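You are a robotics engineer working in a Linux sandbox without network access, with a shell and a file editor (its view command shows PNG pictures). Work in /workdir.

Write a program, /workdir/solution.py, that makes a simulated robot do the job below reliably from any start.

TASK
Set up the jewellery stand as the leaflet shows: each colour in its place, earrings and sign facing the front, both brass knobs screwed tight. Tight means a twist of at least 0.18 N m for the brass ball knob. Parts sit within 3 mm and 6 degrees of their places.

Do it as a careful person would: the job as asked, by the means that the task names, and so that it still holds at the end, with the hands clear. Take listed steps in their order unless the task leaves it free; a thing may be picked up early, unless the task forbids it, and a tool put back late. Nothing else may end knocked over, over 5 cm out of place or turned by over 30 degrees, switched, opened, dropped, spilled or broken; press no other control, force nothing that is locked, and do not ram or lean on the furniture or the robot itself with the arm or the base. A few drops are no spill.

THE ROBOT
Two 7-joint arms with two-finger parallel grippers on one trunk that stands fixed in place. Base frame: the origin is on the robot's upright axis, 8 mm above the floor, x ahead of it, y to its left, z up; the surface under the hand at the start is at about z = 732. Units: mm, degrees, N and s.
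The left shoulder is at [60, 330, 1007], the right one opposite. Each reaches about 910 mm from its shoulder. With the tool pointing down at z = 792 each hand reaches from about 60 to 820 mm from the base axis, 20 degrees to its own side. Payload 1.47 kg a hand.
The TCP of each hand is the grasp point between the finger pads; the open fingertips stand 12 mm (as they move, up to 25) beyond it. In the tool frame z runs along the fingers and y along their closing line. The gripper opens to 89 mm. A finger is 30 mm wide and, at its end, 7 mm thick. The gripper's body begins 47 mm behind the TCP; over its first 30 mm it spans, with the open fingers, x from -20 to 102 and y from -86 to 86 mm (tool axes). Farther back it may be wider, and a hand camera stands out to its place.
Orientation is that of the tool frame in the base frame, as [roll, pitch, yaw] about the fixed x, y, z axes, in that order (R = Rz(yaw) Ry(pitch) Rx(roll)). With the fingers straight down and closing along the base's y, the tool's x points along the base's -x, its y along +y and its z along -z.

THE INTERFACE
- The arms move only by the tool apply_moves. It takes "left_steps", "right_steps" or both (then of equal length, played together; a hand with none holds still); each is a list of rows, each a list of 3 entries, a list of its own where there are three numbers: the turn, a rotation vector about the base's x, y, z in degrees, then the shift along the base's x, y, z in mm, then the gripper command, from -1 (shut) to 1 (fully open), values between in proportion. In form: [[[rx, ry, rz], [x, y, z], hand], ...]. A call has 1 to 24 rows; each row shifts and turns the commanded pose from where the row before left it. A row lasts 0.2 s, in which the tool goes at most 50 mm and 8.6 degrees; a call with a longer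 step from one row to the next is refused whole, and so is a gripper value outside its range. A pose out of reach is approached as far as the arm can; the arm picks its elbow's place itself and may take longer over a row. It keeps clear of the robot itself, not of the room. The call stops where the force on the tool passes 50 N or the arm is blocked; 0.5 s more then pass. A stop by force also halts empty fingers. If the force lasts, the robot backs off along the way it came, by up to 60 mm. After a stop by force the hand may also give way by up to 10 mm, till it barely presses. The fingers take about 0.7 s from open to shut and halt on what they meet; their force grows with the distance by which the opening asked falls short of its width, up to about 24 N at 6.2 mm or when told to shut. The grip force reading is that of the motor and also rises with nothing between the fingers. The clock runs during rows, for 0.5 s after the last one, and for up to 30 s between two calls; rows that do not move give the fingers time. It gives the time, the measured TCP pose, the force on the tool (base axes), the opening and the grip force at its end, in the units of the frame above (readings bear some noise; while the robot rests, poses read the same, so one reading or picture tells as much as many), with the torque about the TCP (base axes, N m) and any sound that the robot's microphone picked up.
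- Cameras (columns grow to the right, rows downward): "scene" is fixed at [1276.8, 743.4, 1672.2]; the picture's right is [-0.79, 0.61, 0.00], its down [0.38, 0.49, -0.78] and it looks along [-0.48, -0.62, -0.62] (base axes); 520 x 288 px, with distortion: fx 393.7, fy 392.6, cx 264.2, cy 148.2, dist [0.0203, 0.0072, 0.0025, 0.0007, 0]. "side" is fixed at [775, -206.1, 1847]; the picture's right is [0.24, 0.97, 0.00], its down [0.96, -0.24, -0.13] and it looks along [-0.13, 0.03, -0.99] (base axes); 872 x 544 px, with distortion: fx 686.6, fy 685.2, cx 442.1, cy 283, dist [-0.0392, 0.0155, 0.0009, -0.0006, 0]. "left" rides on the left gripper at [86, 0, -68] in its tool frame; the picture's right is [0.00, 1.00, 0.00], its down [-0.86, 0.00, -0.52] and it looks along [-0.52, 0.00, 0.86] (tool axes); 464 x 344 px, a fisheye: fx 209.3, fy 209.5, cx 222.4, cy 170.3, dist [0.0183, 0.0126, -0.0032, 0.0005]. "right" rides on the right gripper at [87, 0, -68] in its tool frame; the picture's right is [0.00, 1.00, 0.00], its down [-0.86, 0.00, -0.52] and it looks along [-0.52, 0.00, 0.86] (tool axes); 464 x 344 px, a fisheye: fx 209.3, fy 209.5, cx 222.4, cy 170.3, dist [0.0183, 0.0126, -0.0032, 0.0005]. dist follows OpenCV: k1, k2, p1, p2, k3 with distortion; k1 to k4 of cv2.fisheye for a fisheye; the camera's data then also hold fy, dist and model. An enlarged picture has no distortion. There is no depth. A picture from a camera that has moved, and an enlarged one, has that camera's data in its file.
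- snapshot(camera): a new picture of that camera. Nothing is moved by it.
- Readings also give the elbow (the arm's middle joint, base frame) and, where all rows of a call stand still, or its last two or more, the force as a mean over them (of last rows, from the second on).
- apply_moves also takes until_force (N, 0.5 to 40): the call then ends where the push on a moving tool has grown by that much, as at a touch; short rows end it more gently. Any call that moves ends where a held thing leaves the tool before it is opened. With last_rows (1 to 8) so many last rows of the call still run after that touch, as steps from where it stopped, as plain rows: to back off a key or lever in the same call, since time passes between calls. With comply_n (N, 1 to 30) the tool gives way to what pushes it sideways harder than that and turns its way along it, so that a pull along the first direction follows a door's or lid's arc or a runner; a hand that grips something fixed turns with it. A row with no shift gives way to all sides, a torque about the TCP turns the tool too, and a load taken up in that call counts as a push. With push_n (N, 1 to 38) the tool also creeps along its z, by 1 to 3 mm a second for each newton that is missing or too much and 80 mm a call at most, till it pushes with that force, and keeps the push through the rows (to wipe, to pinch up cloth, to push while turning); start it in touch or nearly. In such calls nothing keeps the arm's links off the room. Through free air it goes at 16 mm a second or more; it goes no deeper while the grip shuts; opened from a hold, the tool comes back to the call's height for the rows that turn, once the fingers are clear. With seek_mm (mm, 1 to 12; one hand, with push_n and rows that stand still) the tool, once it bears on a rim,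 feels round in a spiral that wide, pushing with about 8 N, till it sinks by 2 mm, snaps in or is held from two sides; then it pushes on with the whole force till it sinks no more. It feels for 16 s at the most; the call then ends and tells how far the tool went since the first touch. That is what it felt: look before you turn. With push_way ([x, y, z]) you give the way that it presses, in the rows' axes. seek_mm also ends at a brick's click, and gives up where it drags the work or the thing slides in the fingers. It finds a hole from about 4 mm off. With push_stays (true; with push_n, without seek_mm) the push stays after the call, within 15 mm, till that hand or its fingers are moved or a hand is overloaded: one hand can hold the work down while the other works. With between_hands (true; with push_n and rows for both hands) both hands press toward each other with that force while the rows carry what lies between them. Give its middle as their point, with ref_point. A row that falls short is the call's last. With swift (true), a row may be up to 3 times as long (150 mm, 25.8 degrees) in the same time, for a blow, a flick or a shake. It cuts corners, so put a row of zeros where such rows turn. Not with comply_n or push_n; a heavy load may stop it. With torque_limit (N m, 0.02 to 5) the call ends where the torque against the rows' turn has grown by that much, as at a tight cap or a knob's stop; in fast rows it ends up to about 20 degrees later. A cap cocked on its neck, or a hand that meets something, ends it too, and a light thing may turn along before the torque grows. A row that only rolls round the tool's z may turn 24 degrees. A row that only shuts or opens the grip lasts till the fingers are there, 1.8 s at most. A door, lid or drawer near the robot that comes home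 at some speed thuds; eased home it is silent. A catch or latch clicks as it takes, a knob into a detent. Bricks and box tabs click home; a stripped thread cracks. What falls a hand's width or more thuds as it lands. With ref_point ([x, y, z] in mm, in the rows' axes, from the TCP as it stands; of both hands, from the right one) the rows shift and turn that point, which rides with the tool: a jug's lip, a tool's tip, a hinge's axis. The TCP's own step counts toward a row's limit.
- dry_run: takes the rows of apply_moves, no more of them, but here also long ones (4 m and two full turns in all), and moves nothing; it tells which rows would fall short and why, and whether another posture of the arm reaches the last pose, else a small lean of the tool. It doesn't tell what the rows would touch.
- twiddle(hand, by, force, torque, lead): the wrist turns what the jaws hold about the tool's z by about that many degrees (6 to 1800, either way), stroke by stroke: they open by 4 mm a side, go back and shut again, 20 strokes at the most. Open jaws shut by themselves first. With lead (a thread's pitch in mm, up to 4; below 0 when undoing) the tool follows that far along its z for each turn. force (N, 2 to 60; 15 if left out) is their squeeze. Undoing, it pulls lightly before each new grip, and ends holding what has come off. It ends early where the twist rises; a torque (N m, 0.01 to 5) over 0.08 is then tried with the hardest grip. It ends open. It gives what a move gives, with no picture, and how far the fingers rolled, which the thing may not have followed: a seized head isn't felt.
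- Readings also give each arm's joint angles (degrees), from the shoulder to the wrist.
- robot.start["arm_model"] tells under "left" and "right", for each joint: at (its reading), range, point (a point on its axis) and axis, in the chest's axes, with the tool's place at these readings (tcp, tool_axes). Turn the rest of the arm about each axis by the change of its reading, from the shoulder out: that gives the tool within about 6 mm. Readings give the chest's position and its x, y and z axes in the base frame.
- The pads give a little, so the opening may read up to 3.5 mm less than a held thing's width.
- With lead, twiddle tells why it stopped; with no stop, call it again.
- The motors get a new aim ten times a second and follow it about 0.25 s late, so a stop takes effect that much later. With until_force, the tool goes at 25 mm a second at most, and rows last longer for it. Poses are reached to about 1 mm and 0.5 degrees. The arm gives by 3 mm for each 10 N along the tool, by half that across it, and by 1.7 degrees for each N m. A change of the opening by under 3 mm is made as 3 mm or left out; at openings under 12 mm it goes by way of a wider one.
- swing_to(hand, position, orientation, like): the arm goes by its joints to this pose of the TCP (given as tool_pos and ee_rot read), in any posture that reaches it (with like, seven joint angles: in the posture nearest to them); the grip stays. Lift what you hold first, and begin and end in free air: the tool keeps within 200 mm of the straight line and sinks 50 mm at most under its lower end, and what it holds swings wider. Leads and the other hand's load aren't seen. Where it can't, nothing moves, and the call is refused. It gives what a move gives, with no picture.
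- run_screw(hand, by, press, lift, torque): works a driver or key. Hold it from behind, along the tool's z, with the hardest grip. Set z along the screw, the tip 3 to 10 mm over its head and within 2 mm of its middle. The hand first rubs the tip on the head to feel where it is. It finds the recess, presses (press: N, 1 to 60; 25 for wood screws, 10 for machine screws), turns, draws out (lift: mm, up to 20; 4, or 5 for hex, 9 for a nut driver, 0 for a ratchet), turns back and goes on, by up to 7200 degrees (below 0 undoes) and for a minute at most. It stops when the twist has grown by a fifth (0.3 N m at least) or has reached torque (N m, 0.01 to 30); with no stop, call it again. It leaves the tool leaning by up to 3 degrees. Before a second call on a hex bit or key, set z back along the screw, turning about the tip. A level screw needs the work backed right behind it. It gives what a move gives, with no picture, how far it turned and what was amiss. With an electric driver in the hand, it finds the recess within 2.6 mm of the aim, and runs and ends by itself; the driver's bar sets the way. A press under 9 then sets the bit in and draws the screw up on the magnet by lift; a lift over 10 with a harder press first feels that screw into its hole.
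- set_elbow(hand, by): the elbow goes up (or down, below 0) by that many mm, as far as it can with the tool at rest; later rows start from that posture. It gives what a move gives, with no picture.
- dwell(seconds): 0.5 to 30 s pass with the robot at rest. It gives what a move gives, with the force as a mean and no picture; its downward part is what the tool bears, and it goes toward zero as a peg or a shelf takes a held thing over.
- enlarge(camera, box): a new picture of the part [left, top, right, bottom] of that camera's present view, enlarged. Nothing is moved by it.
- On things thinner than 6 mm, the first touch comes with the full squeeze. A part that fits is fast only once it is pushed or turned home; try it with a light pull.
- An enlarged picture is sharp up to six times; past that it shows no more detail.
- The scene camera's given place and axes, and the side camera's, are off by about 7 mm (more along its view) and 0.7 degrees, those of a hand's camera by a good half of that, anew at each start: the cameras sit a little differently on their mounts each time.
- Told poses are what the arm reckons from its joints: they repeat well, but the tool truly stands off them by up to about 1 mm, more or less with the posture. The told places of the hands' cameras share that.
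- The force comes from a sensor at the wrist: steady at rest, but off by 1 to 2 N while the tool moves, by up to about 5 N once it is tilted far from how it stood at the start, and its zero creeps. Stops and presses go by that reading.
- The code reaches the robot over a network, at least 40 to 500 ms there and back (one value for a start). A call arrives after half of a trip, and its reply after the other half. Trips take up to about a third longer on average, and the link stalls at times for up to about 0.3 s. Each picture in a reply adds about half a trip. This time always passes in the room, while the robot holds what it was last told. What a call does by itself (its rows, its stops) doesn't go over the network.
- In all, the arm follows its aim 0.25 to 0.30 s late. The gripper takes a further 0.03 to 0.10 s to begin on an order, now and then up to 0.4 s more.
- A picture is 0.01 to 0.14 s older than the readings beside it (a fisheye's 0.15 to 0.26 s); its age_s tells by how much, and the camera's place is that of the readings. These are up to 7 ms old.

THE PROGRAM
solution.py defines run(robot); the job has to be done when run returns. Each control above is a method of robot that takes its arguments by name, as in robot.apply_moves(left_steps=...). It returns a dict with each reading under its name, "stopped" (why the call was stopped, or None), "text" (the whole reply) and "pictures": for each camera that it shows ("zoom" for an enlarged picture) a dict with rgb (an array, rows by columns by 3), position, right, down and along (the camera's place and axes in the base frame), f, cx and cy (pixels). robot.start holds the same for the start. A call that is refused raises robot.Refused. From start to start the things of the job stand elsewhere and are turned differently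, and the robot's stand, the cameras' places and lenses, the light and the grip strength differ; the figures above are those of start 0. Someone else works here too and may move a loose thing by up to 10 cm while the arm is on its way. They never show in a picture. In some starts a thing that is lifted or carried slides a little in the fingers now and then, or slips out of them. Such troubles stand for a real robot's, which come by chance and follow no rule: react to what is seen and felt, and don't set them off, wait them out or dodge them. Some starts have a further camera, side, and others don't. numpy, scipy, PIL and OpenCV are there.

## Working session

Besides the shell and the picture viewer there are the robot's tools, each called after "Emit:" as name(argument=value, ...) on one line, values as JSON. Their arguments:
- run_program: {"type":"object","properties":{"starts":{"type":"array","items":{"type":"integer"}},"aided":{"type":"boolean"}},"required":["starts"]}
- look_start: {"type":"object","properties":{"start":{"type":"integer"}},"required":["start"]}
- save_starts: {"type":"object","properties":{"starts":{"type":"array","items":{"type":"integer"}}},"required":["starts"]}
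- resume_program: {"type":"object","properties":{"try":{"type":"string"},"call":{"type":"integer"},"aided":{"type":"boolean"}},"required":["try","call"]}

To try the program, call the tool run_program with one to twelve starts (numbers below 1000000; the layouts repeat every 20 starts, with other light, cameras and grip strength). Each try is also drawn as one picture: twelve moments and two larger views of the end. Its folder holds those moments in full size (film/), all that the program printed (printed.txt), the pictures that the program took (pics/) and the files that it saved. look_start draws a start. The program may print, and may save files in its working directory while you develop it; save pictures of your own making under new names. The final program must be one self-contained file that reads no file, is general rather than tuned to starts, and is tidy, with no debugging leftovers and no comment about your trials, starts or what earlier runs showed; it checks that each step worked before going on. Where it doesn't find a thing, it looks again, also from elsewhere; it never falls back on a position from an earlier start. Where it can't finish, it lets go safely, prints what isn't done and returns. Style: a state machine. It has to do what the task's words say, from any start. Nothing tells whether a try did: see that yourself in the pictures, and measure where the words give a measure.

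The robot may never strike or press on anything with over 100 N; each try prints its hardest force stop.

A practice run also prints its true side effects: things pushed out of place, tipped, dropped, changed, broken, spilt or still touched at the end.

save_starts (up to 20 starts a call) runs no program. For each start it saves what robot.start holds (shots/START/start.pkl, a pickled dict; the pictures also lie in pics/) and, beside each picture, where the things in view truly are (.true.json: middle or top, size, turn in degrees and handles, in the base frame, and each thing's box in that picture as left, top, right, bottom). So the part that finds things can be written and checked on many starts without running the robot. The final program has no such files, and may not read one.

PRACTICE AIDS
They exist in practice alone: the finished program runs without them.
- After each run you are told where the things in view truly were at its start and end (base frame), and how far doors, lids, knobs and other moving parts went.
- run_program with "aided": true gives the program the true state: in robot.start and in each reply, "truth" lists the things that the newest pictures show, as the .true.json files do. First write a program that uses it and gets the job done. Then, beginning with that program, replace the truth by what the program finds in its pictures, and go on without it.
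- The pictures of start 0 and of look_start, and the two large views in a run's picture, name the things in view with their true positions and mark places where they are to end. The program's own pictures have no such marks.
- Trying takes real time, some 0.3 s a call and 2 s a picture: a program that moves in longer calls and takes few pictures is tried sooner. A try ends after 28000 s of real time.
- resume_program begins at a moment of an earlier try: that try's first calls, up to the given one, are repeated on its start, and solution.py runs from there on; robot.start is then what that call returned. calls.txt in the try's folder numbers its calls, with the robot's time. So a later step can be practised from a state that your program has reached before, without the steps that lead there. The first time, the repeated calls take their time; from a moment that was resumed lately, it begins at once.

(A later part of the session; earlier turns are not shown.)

Emit:
run_program(starts=[100,101,103,105,107,110], aided=true)

```text
start 100: the program ran to its end; ended at 1670 s after 471 calls; force stops 0; side effects: none; picture: runs/049_start100/film.png
truly, at the start (base frame, mm): cream display plinth middle [666.0, -87.0, 750.0], turned 88.0 degrees; square brass post middle [579.0, -564.0, 797.0], turned 88.0 degrees; square brass post middle [581.0, -504.0, 797.0], turned 88.0 degrees; walnut bridge middle [711.0, -453.0, 768.0], turned 88.0 degrees; grey ring cone middle [517.0, -538.0, 765.0], turned -50.0 degrees; wide gold ring middle [648.0, 195.0, 759.0], turned 88.0 degrees; pink earring card middle [590.0, 333.0, 775.0], turned 88.0 degrees; green brooch pad middle [724.0, 241.0, 766.0], turned 88.0 degrees; grey ring cone middle [653.0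, -263.0, 765.0], turned -92.0 degrees; wide red ring middle [650.0, 247.0, 759.0], turned 88.0 degrees; blue earring card middle [584.0, 157.0, 775.0], turned 88.0 degrees; purple brooch pad middle [727.0, 326.0, 766.0], turned 88.0 degrees; grey ring cone middle [491.0, -395.0, 748.0], turned 37.0 degrees; wide teal ring middle [632.0, 96.0, 743.0], turned 16.0 degrees; yellow earring card middle [587.0, 245.0, 775.0], turned 88.0 degrees; orange brooch pad middle [721.0, 156.0, 766.0], turned 88.0 degrees
truly, at the end (base frame, mm): cream display plinth middle [666.0, -87.0, 750.0], turned 88.0 degrees; square brass post middle [579.0, -564.0, 797.0], turned 88.0 degrees; square brass post middle [581.0, -504.0, 797.0], turned 88.0 degrees; walnut bridge middle [711.0, -453.0, 768.0], turned 88.0 degrees; grey ring cone middle [517.0, -538.0, 765.0], turned -50.0 degrees; wide gold ring middle [647.0, 195.0, 759.0], turned 88.0 degrees; pink earring card middle [666.0, -163.0, 781.0], turned 88.0 degrees; green brooch pad middle [724.0, 244.0, 766.0], turned 83.0 degrees; grey ring cone middle [653.0, -263.0, 765.0], turned -92.0 degrees; wide red ring middle [650.0, 247.0, 759.0], turned 88.0 degrees; blue earring card middle [669.0, -88.0, 781.0], turned 88.0 degrees; purple brooch pad middle [726.0, 326.0, 766.0], turned 88.0 degrees; grey ring cone middle [491.0, -395.0, 748.0], turned 37.0 degrees; wide teal ring middle [632.0, 96.0, 743.0], turned 16.0 degrees; yellow earring card middle [671.0, -13.0, 781.0], turned 88.0 degrees; orange brooch pad middle [721.0, 156.0, 766.0], turned 88.0 degrees
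card 1: DROP
card 2: DROP
card 3: DROP
card 3: the yellow card has slipped out of the fingers
sign 1: DROP
sign 1: no grip takes the black sign to its place for now
sign 1: no grip takes the black sign to its place for now
sign 1: the fingers have not shut on the black sign
sign 1: the black sign is taking many moves
sign 1: no grip takes the black sign to its place for now
GIVE UP sign 1
tilts ca6 ca6 co106 ca6
real 2336 s, cpu 854 s, 431 MB

start 101: the program ran to its end; ended at 1220 s after 379 calls; force stops 0; side effects: none; picture: runs/049_start101/film.png
truly, at the start (base frame, mm): cream display plinth middle [709.0, 45.0, 756.0], turned 101.0 degrees; square brass post middle [718.0, -400.0, 803.0], turned 98.0 degrees; square brass post middle [709.0, -341.0, 803.0], turned 98.0 degrees; walnut bridge middle [829.0, -268.0, 774.0], turned 98.0 degrees; grey ring cone middle [795.0, -442.0, 771.0], turned 161.0 degrees; wide gold ring middle [656.0, 339.0, 765.0], turned 98.0 degrees; pink earring card middle [574.0, 464.0, 781.0], turned 98.0 degrees; green brooch pad middle [722.0, 397.0, 772.0], turned 98.0 degrees; grey ring cone middle [603.0, -321.0, 755.0], turned -78.0 degrees; wide red ring middle [656.0, 378.0, 765.0], turned 32.0 degrees; blue earring card middle [599.0, 290.0, 781.0], turned 98.0 degrees; purple brooch pad middle [710.0, 481.0, 772.0], turned 98.0 degrees; grey ring cone middle [635.0, -224.0, 771.0], turned -97.0 degrees; wide teal ring middle [650.0, 236.0, 756.0], turned 1.0 degrees; yellow earring card middle [587.0, 377.0, 781.0], turned 98.0 degrees; orange brooch pad middle [734.0, 313.0, 772.0], turned 98.0 degrees
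truly, at the end (base frame, mm): cream display plinth middle [709.0, 45.0, 756.0], turned 101.0 degrees; square brass post middle [718.0, -400.0, 803.0], turned 98.0 degrees; square brass post middle [709.0, -341.0, 803.0], turned 98.0 degrees; walnut bridge middle [829.0, -268.0, 774.0], turned 98.0 degrees; grey ring cone middle [795.0, -442.0, 771.0], turned 161.0 degrees; wide gold ring middle [656.0, 339.0, 765.0], turned 98.0 degrees; pink earring card middle [725.0, -28.0, 787.0], turned 101.0 degrees; green brooch pad middle [722.0, 397.0, 772.0], turned 99.0 degrees; grey ring cone middle [603.0, -321.0, 755.0], turned -78.0 degrees; wide red ring middle [656.0, 378.0, 765.0], turned 32.0 degrees; blue earring card middle [711.0, 45.0, 787.0], turned -79.0 degrees; purple brooch pad middle [710.0, 481.0, 772.0], turned 98.0 degrees; grey ring cone middle [635.0, -224.0, 771.0], turned -97.0 degrees; wide teal ring middle [649.0, 235.0, 756.0], turned -1.0 degrees; yellow earring card middle [697.0, 120.0, 787.0], turned -79.0 degrees; orange brooch pad middle [734.0, 313.0, 772.0], turned 98.0 degrees
card 1: DROP
card 2: DROP
card 3: DROP
sign 1: DROP
sign 1: no grip takes the black sign to its place for now
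sign 1: the fingers have not shut on the black sign
sign 1: no grip takes the black sign to its place for now
sign 1: the black sign is taking many moves
sign 1: no grip takes the black sign to its place for now
GIVE UP sign 1
tilts ca6 co106 ca174 ri90 ca174
real 1904 s, cpu 609 s, 379 MB

start 103: the program ran to its end; ended at 1391 s after 382 calls; force stops 0; side effects: none; picture: runs/049_start103/film.png
truly, at the start (base frame, mm): cream display plinth middle [702.0, 24.0, 759.0], turned 104.0 degrees; square brass post middle [772.0, -417.0, 805.0], turned 104.0 degrees; square brass post middle [758.0, -359.0, 805.0], turned 104.0 degrees; walnut bridge middle [870.0, -274.0, 777.0], turned 104.0 degrees; grey ring cone middle [660.0, -327.0, 757.0], turned -65.0 degrees; wide gold ring middle [633.0, 319.0, 767.0], turned 102.0 degrees; pink earring card middle [543.0, 438.0, 784.0], turned 102.0 degrees; green brooch pad middle [695.0, 381.0, 774.0], turned 102.0 degrees; grey ring cone middle [725.0, -444.0, 773.0], turned 143.0 degrees; wide red ring middle [636.0, 379.0, 767.0], turned 154.0 degrees; blue earring card middle [580.0, 266.0, 784.0], turned 102.0 degrees; purple brooch pad middle [709.0, 449.0, 774.0], turned -137.0 degrees; grey ring cone middle [717.0, -193.0, 780.0], turned 104.0 degrees; wide teal ring middle [644.0, 268.0, 767.0], turned 102.0 degrees; yellow earring card middle [561.0, 352.0, 784.0], turned 102.0 degrees; orange brooch pad middle [713.0, 298.0, 774.0], turned 102.0 degrees
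truly, at the end (base frame, mm): cream display plinth middle [702.0, 24.0, 759.0], turned 104.0 degrees; square brass post middle [772.0, -417.0, 805.0], turned 104.0 degrees; square brass post middle [758.0, -359.0, 805.0], turned 104.0 degrees; walnut bridge middle [870.0, -274.0, 777.0], turned 104.0 degrees; grey ring cone middle [660.0, -327.0, 757.0], turned -65.0 degrees; wide gold ring middle [633.0, 318.0, 767.0], turned 102.0 degrees; pink earring card middle [710.0, 258.0, 767.0], turned 96.0 degrees; green brooch pad middle [695.0, 381.0, 774.0], turned 102.0 degrees; grey ring cone middle [725.0, -444.0, 773.0], turned 143.0 degrees; wide red ring middle [635.0, 378.0, 767.0], turned 154.0 degrees; blue earring card middle [693.0, 22.0, 789.0], turned -76.0 degrees; purple brooch pad middle [709.0, 449.0, 774.0], turned -137.0 degrees; grey ring cone middle [717.0, -193.0, 780.0], turned 104.0 degrees; wide teal ring middle [644.0, 268.0, 767.0], turned 102.0 degrees; yellow earring card middle [687.0, 97.0, 789.0], turned 104.0 degrees; orange brooch pad middle [711.0, 311.0, 774.0], turned 94.0 degrees
card 1: DROP
card 1: the fingers have not shut on the pink card
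card 1: the pink card is no longer where it was
card 1: the pink card is nowhere to be seen
card 2: DROP
card 3: DROP
card 1: the fingers have met something on their way down
card 1: the pink card is taking many moves
GIVE UP card 1
sign 1: DROP
tilts co106 ca90 ca6 ca6
real 2128 s, cpu 768 s, 445 MB

start 105: the program ran to its end; ended at 1333 s after 507 calls; force stops 0; side effects: none; picture: runs/049_start105/film.png
truly, at the start (base frame, mm): cream display plinth middle [654.0, -16.0, 752.0], turned 82.0 degrees; square brass post middle [595.0, -472.0, 798.0], turned 90.0 degrees; square brass post middle [595.0, -412.0, 798.0], turned 90.0 degrees; walnut bridge middle [724.0, -357.0, 770.0], turned 90.0 degrees; grey ring cone middle [612.0, -563.0, 750.0], turned 178.0 degrees; wide gold ring middle [671.0, 277.0, 760.0], turned 86.0 degrees; pink earring card middle [619.0, 418.0, 777.0], turned 86.0 degrees; green brooch pad middle [744.0, 339.0, 767.0], turned -176.0 degrees; grey ring cone middle [510.0, -449.0, 750.0], turned -103.0 degrees; wide red ring middle [675.0, 329.0, 760.0], turned 86.0 degrees; blue earring card middle [606.0, 242.0, 777.0], turned 86.0 degrees; purple brooch pad middle [756.0, 404.0, 767.0], turned 86.0 degrees; grey ring cone middle [523.0, -262.0, 766.0], turned 42.0 degrees; wide teal ring middle [667.0, 225.0, 760.0], turned 86.0 degrees; yellow earring card middle [613.0, 330.0, 777.0], turned 86.0 degrees; orange brooch pad middle [742.0, 235.0, 767.0], turned 86.0 degrees
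truly, at the end (base frame, mm): cream display plinth middle [654.0, -15.0, 752.0], turned 82.0 degrees; square brass post middle [595.0, -472.0, 798.0], turned 90.0 degrees; square brass post middle [595.0, -412.0, 798.0], turned 90.0 degrees; walnut bridge middle [724.0, -357.0, 770.0], turned 90.0 degrees; grey ring cone middle [612.0, -563.0, 750.0], turned 178.0 degrees; wide gold ring middle [671.0, 278.0, 760.0], turned 86.0 degrees; pink earring card middle [641.0, -90.0, 783.0], turned 82.0 degrees; green brooch pad middle [744.0, 339.0, 767.0], turned -175.0 degrees; grey ring cone middle [510.0, -449.0, 750.0], turned -103.0 degrees; wide red ring middle [675.0, 329.0, 760.0], turned 86.0 degrees; blue earring card middle [656.0, -16.0, 782.0], turned 82.0 degrees; purple brooch pad middle [756.0, 404.0, 767.0], turned 86.0 degrees; grey ring cone middle [523.0, -262.0, 766.0], turned 42.0 degrees; wide teal ring middle [667.0, 225.0, 760.0], turned 86.0 degrees; yellow earring card middle [666.0, 58.0, 782.0], turned 82.0 degrees; orange brooch pad middle [742.0, 235.0, 767.0], turned 86.0 degrees
card 1: DROP
card 1: the left arm was stopped: stopped in row 5 (left hand): the arm was blocked; the commanded pose is now the measured one
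card 1: the left arm was stopped: stopped in row 4 (left hand): the arm was blocked; the commanded pose is now the measured one
card 1: the pink card is taking many moves
card 2: DROP
card 2: the left arm was stopped: stopped in row 5 (left hand): the arm was blocked; the commanded pose is now the measured one
card 2: the fingers have not shut on the blue card
card 2: the blue card is taking many moves
card 3: DROP
card 3: the left arm was stopped: stopped in row 3 (left hand): the arm was blocked; the commanded pose is now the measured one
card 3: the yellow card is taking many moves
sign 1: DROP
sign 1: no grip takes the black sign to its place for now
sign 1: no grip takes the black sign to its place for now
sign 1: no grip takes the black sign to its place for now
sign 1: the black sign is taking many moves
sign 1: no grip takes the black sign to its place for now
GIVE UP sign 1
tilts co106 ca6 co106 ca6 ca6
real 1796 s, cpu 460 s, 353 MB

start 107: the program ran to its end; ended at 1248 s after 423 calls; force stops 0; side effects: none; picture: runs/049_start107/film.png
truly, at the start (base frame, mm): cream display plinth middle [687.0, -4.0, 759.0], turned 87.0 degrees; square brass post middle [641.0, -459.0, 806.0], turned 91.0 degrees; square brass post middle [640.0, -399.0, 806.0], turned 91.0 degrees; walnut bridge middle [768.0, -342.0, 777.0], turned 91.0 degrees; grey ring cone middle [639.0, -339.0, 781.0], turned 91.0 degrees; wide gold ring middle [681.0, 284.0, 768.0], turned 91.0 degrees; pink earring card middle [616.0, 419.0, 784.0], turned 91.0 degrees; green brooch pad middle [755.0, 333.0, 775.0], turned 91.0 degrees; grey ring cone middle [589.0, -395.0, 774.0], turned 95.0 degrees; wide red ring middle [680.0, 336.0, 768.0], turned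 91.0 degrees; blue earring card middle [619.0, 243.0, 784.0], turned 91.0 degrees; purple brooch pad middle [753.0, 418.0, 775.0], turned 91.0 degrees; grey ring cone middle [685.0, -549.0, 758.0], turned -125.0 degrees; wide teal ring middle [667.0, 231.0, 768.0], turned -17.0 degrees; yellow earring card middle [618.0, 331.0, 784.0], turned 91.0 degrees; orange brooch pad middle [756.0, 248.0, 775.0], turned 91.0 degrees
truly, at the end (base frame, mm): cream display plinth middle [687.0, -4.0, 759.0], turned 87.0 degrees; square brass post middle [641.0, -459.0, 806.0], turned 91.0 degrees; square brass post middle [640.0, -399.0, 806.0], turned 91.0 degrees; walnut bridge middle [768.0, -342.0, 777.0], turned 91.0 degrees; grey ring cone middle [639.0, -339.0, 781.0], turned 91.0 degrees; wide gold ring middle [681.0, 284.0, 768.0], turned 91.0 degrees; pink earring card middle [685.0, -80.0, 790.0], turned 87.0 degrees; green brooch pad middle [755.0, 333.0, 775.0], turned 91.0 degrees; grey ring cone middle [589.0, -395.0, 774.0], turned 95.0 degrees; wide red ring middle [681.0, 332.0, 768.0], turned 93.0 degrees; blue earring card middle [684.0, -5.0, 791.0], turned 87.0 degrees; purple brooch pad middle [753.0, 418.0, 775.0], turned 91.0 degrees; grey ring cone middle [685.0, -549.0, 758.0], turned -125.0 degrees; wide teal ring middle [667.0, 231.0, 768.0], turned -17.0 degrees; yellow earring card middle [693.0, 70.0, 790.0], turned 87.0 degrees; orange brooch pad middle [756.0, 248.0, 775.0], turned 91.0 degrees
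card 1: DROP
card 2: DROP
card 3: DROP
sign 1: DROP
sign 1: the black sign is taking many moves
tilts ca6 ca6 co106 ca6
real 1839 s, cpu 528 s, 354 MB

start 110: the program ran to its end; ended at 1401 s after 449 calls; force stops 0; side effects: none; picture: runs/049_start110/film.png
truly, at the start (base frame, mm): cream display plinth middle [670.0, -35.0, 749.0], turned 94.0 degrees; square brass post middle [621.0, -499.0, 796.0], turned 94.0 degrees; square brass post middle [617.0, -439.0, 796.0], turned 94.0 degrees; walnut bridge middle [742.0, -375.0, 767.0], turned 94.0 degrees; grey ring cone middle [562.0, -363.0, 764.0], turned -176.0 degrees; wide gold ring middle [623.0, 245.0, 758.0], turned 94.0 degrees; pink earring card middle [551.0, 376.0, 774.0], turned 94.0 degrees; green brooch pad middle [704.0, 301.0, 765.0], turned 105.0 degrees; grey ring cone middle [609.0, -324.0, 771.0], turned 94.0 degrees; wide red ring middle [598.0, 310.0, 758.0], turned 27.0 degrees; blue earring card middle [563.0, 201.0, 774.0], turned 94.0 degrees; purple brooch pad middle [687.0, 383.0, 765.0], turned 94.0 degrees; grey ring cone middle [560.0, -224.0, 764.0], turned 102.0 degrees; wide teal ring middle [608.0, 191.0, 758.0], turned 97.0 degrees; yellow earring card middle [557.0, 288.0, 774.0], turned 94.0 degrees; orange brooch pad middle [699.0, 213.0, 765.0], turned 94.0 degrees
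truly, at the end (base frame, mm): cream display plinth middle [670.0, -35.0, 749.0], turned 94.0 degrees; square brass post middle [621.0, -499.0, 796.0], turned 94.0 degrees; square brass post middle [617.0, -439.0, 796.0], turned 94.0 degrees; walnut bridge middle [742.0, -375.0, 767.0], turned 94.0 degrees; grey ring cone middle [562.0, -363.0, 764.0], turned -176.0 degrees; wide gold ring middle [622.0, 245.0, 758.0], turned 94.0 degrees; pink earring card middle [677.0, -109.0, 780.0], turned 94.0 degrees; green brooch pad middle [704.0, 301.0, 765.0], turned 105.0 degrees; grey ring cone middle [609.0, -324.0, 771.0], turned 94.0 degrees; wide red ring middle [598.0, 310.0, 758.0], turned 27.0 degrees; blue earring card middle [672.0, -34.0, 780.0], turned 94.0 degrees; purple brooch pad middle [687.0, 383.0, 765.0], turned 94.0 degrees; grey ring cone middle [560.0, -224.0, 764.0], turned 102.0 degrees; wide teal ring middle [608.0, 191.0, 758.0], turned 97.0 degrees; yellow earring card middle [665.0, 40.0, 780.0], turned 94.0 degrees; orange brooch pad middle [699.0, 213.0, 765.0], turned 94.0 degrees
card 1: DROP
card 2: DROP
card 2: the blue card is taking many moves
card 3: DROP
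sign 1: DROP
sign 1: the black sign is no longer where it was
sign 1: the black sign is taking many moves
tilts ca6 ca6 ca1
real 1782 s, cpu 438 s, 353 MB
```

```bash
cd /workdir; ls; ls runs | tail -20; wc -l src/*.py; cat xdrop.py; cat dbg.py
```

```text
base0.py
build.py
data
dbg.py
dev.py
dims.py
e1.py
e2.py
e3.py
e4.py
ed.py
m1.py
m10.py
m11.py
m12.py
m13.py
m14.py
m15.py
m16.py
m17.py
m18.py
m19.py
m2.py
m20.py
m21.py
m22.py
m23.py
m24.py
m25.py
m26.py
m27.py
m28.py
m29.py
m2b.py
m3.py
m30.py
m31.py
m32.py
m33.py
m34.py
m35.py
m36.py
m37.py
m38.py
m39.py
m4.py
m40.py
m41.py
m42.py
m43.py
m44.py
m45.py
m46.py
m47.py
m48.py
m49.py
m5.py
m50.py
m51.py
m52.py
m53.py
m6.py
m7.py
m8.py
m9.py
mo.py
o0.txt
o1.txt
pics
r.sh
runs
shapes.pkl
shots
solution.py
src
src_035
src_036
src_042
src_044
src_047
src_048
src_old1
start0
t1.py
t2.py
t3.py
t4.py
t5.py
t6.py
t7.py
t8.py
tools.py
v
x.py
xdrop.py
046_start84
046_start94
047_start78
047_start82
047_start83
047_start85
047_start86
047_start94
048_start87
048_start88
048_start89
048_start90
048_start91
048_start94
049_start100
049_start101
049_start103
049_start105
049_start107
049_start110
   223 src/10_geometry.py
   214 src/20_kit.py
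   322 src/30_pictures.py
   380 src/35_scene.py
    94 src/40_arm.py
   323 src/45_hand.py
   451 src/50_plan.py
   125 src/55_look.py
   416 src/60_job.py
  2548 total
ONLY=('card','sign');DROPPED=set();RNG=np.random.default_rng(int(os.getcwd().split('start')[1]))
STOP=lambda job,name:name=='inspect'
_go=Hand.go
def go(self,path):
    if self.held and self.held.kind in SLOTTED and self.held not in DROPPED and sys._getframe(1).f_code.co_name=='try_travel' and len(path)>8:
        DROPPED.add(self.held);t=self.held;far=[i for i,p in enumerate(path[:-3]) if norm((p-path[0])[:2,3])>15 and norm((p-path[-1])[:2,3])>40] or [3]
        n=int(RNG.choice(far[:max(1,int(.8*len(far)))]));_go(self,path[:n+1]);self.command=float(np.clip(2*(self.width+12)/OPEN-1,-1,1));self.held=None
        _go(self,path[n+1:n+4]);t.pose=self.tool@self.grip;t.pose=shift(z=-self.scene.gap_below(t.shape,t.pose))@t.pose
        raise Setback('DROP')
    _go(self,path)
Hand.go=go
_rec=Job.on_recover
def on_recover(self):
    if self.step.setbacks>=6: self.step.done=True;print('GIVE UP',self.step)
    r=_rec(self);self.surveyed=True;self.step.done=self.step.done or self.step.setbacks>=6;return r
Job.on_recover=on_recover
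import pickle,time,os,sys
np.set_printoptions(precision=1,suppress=True,linewidth=200)
LOG=open('log.txt','w');CALLS=[0];PICS=[];OLD={}
def log(*a): print(*a,file=LOG,flush=True)
def d(a,b): return np.r_[(b-a)[:3,3],turn_between(a,b)]
_call=Link.call
def call(self,name,**k):
    CALLS[0]+=1;r=_call(self,name,**k)
    snd=[l for l in r['text'].split('\n') if l.lower().startswith(('sound','heard','micro'))]
    if r.get('stopped') or snd: log('   call',CALLS[0],name,r.get('stopped'),snd)
    return r
Link.call=call
def keep(f):
    def g(self,*a):
        p=f(self,*a);p.n=CALLS[0];p.side=self.side;PICS.append(p);return p
    return g
Hand.zoom=keep(Hand.zoom);Hand.snapshot=keep(Hand.snapshot)
_fit=fit
def fit(pictures,shape,pose,blockers,*a,**k):
    r=_fit(pictures,shape,pose,blockers,*a,**k);who=sys._getframe(1).f_code.co_name
    if who.startswith('on_') or who in('anchor','true_place'):
        nm=[n for n,s in SHAPES.items() if s is shape][0];m=shift(*shape.middle)
        fr=_fit(pictures,shape,r,blockers,1.6,5,3,3)
        log('   fit',who,nm,d(pose@m,r@m),'sup',np.array([100*edge_support(p,shape,r,blockers)[0] for p in pictures]).round(),'free',d(r@m,fr@m))
    return r
_find_in=Scene.find_in
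def find_in(self,t,pics,seat):
    s,p=_find_in(self,t,pics,seat)
    if sys._getframe(1).f_code.co_name.startswith('on_'): log('   fit find_in',t,'%.2f'%s,None if p is None else d(seat,p))
    return s,p
Scene.find_in=find_in
ONLY=None
_survey=Job.on_survey
def on_survey(self):
    r=_survey(self)
    if ONLY: self.steps=[s for s in self.steps if s.kind in ONLY]
    return r
Job.on_survey=on_survey
_regrip=Hand.regrip
def regrip(self,p):
    old=self.grip;r=_regrip(self,p);m=shift(*self.held.shape.middle)
    log('   regrip',r,d(old@m,self.grip@m),'sup %.2f'%edge_support(p,self.held.shape,self.held.pose,self.scene.solids(self.held))[0]);return r
Hand.regrip=regrip
_press=Hand.press
def press(self,*a):
    t=self.tool;_press(self,*a);log('   press',d(t,self.tool)[:3],self.reading('force'))
Hand.press=press
def save(job,state):
    sc=job.scene;pics=[]
    for p in PICS:
        im=np.ascontiguousarray(p.shot['rgb'][:,:,::-1])
        for t in sc.known():
            _,px,_=p.outline(t.shape,t.pose,sc.solids(t))
            for u,v in np.round(px).astype(int): im[v,u]=(0,0,255) if t.colour not in('red','pink') else (255,255,0)
        cv2.imwrite('o%04d_%s.png'%(p.n,job.last),im)
        pics.append((p.n,p.side,p.opening,p.shot))
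    PICS.clear();OLD.setdefault(CALLS[0],[]).extend(pics);pics=OLD[CALLS[0]];[OLD.pop(k) for k in list(OLD) if k!=CALLS[0]];link=job.hands[0].link;keepers=link.robot,link.readings;link.robot=None;link.readings={k:v for k,v in link.readings.items() if k not in('pictures','text')}
    with open('j%04d.pkl'%CALLS[0],'wb') as f: Pk(f).dump((job,state.name if state else None,pics))
    link.robot,link.readings=keepers
class Pk(pickle.Pickler):
    def reducer_override(self,o):
        if isinstance(o,Picture): return object.__new__,(Picture,),{k:v for k,v in o.__dict__.items() if not(isinstance(v,np.ndarray) and v.nbytes>1e5) and k not in('tints','slopes')}
        return NotImplemented
    def persistent_id(self,o): return o.__name__ if isinstance(o,type) and globals().get(o.__name__) is o else None
class Un(pickle.Unpickler):
    def persistent_load(self,n): return globals()[n]
class Stop(Exception): pass
def traced(name):
    f=getattr(Job,name)
    def g(self):
        self.last=name[3:]+'_'+self.step.kind+('X' if self.step.keep_off else str(self.step.index));t0=time.process_time();old=self.part.pose if self.part else None
        if STOP(self,name[3:]): raise Stop()
        try: r=f(self)
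        except Setback as e: log(CALLS[0],self.last,'SETBACK',e);save(self,State.RECOVER);raise
        x='';h=self.hand;p=self.part
        if name=='on_survey': x=[self.scene.table,self.scene.plinth.middle]+[np.r_[d(h.camera.told,h.camera.mount),h.camera.bias] for h in self.hands]+[str(p) for p in self.scene.parts if p.pose is None]
        if name=='on_locate': x=str(p),p.middle,'tilt %.0f'%angle(p.pose[:3,2],Z),'' if old is None else d(old,p.pose)[:3]
        if name=='on_plan' and r==State.APPROACH: m=self.move;x=m.hand.side,'cost %.1f'%m.cost,m.manner.name,'goal' if m.put.station.goal else m.put.station.pose[:3,3],'lean %.0f/%.0f tilt %.0f'%(angle(self.tool_for_pick()[:3,2],-Z),angle((m.put.station.pose@m.put.variant@m.grasp.pose)[:3,2],-Z),tilt_of(m.put.station.pose@m.put.variant)),m.pick.opening,m.put.opening
        if name=='on_nudge': x=h.side,'lean %.0f'%angle(h.tool[:3,2],-Z),'from %.1f'%apply(inverse(self.place(self.step))@old,2*p.shape.middle*Z)[0],'balance %.1f'%self.step.balance,'w',h.opening
        if name=='on_mount': x=h.side,len(self.stroke),'lean %.0f'%angle(self.stroke[0][:3,2],-Z)
        if name=='on_tighten': x=r.name,self.turned
        if name in('on_grasp','on_carry'): x=h.opening,h.reading('grasp_force'),h.reading('force')
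        if name=='on_seat': x=r.name,d(self.tool_over(self.target,0),h.tool),h.reading('force')
        if name=='on_verify': x=self.step.done,apply(inverse(self.place(self.step)),p.middle)-p.shape.middle,turn_between(np.eye(4),inverse(self.place(self.step))@p.pose),'lean %.1f'%lean_in(p,self.place(self.step)),[(t['name'][:4],t['tilt']) for t in h.link.readings.get('truth',[]) if 'card' in t['name']]
        if name not in('on_choose','on_release','on_screw','on_approach','on_carry','on_align') or r==State.CARRY: log(CALLS[0],self.last,*x,'%.0fs'%(time.process_time()-t0))
        save(self,r);return r
    setattr(Job,name,g)
STOP=lambda job,name:False
RESUME=None
def AFTER(job): pass
def run(robot):
    for n in dir(Job):
        if n.startswith('on_'): traced(n)
    t0=time.time()
    if RESUME:
        job,state,_=Un(open('/workdir/runs/%s/j%04d.pkl'%RESUME,'rb')).load();state=State[state];CALLS[0]=RESUME[1]
        link=job.hands[0].link;link.robot,link.readings=robot,dict(robot.start)
    else: job,state=Job(robot),State.SURVEY
    try: job.run(state)
    except Stop: AFTER(job)
    T=job.hands[0].link.readings.get('truth')
    if T: print('tilts',' '.join('%s%d'%(t['name'].split()[-1][:2],t.get('tilt',0)) for t in T if t.get('tilt',0)>0))
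    import resource;print('real %.0f s, cpu %.0f s, %d MB'%(time.time()-t0,time.process_time(),resource.getrusage(0).ru_maxrss/1024))
```

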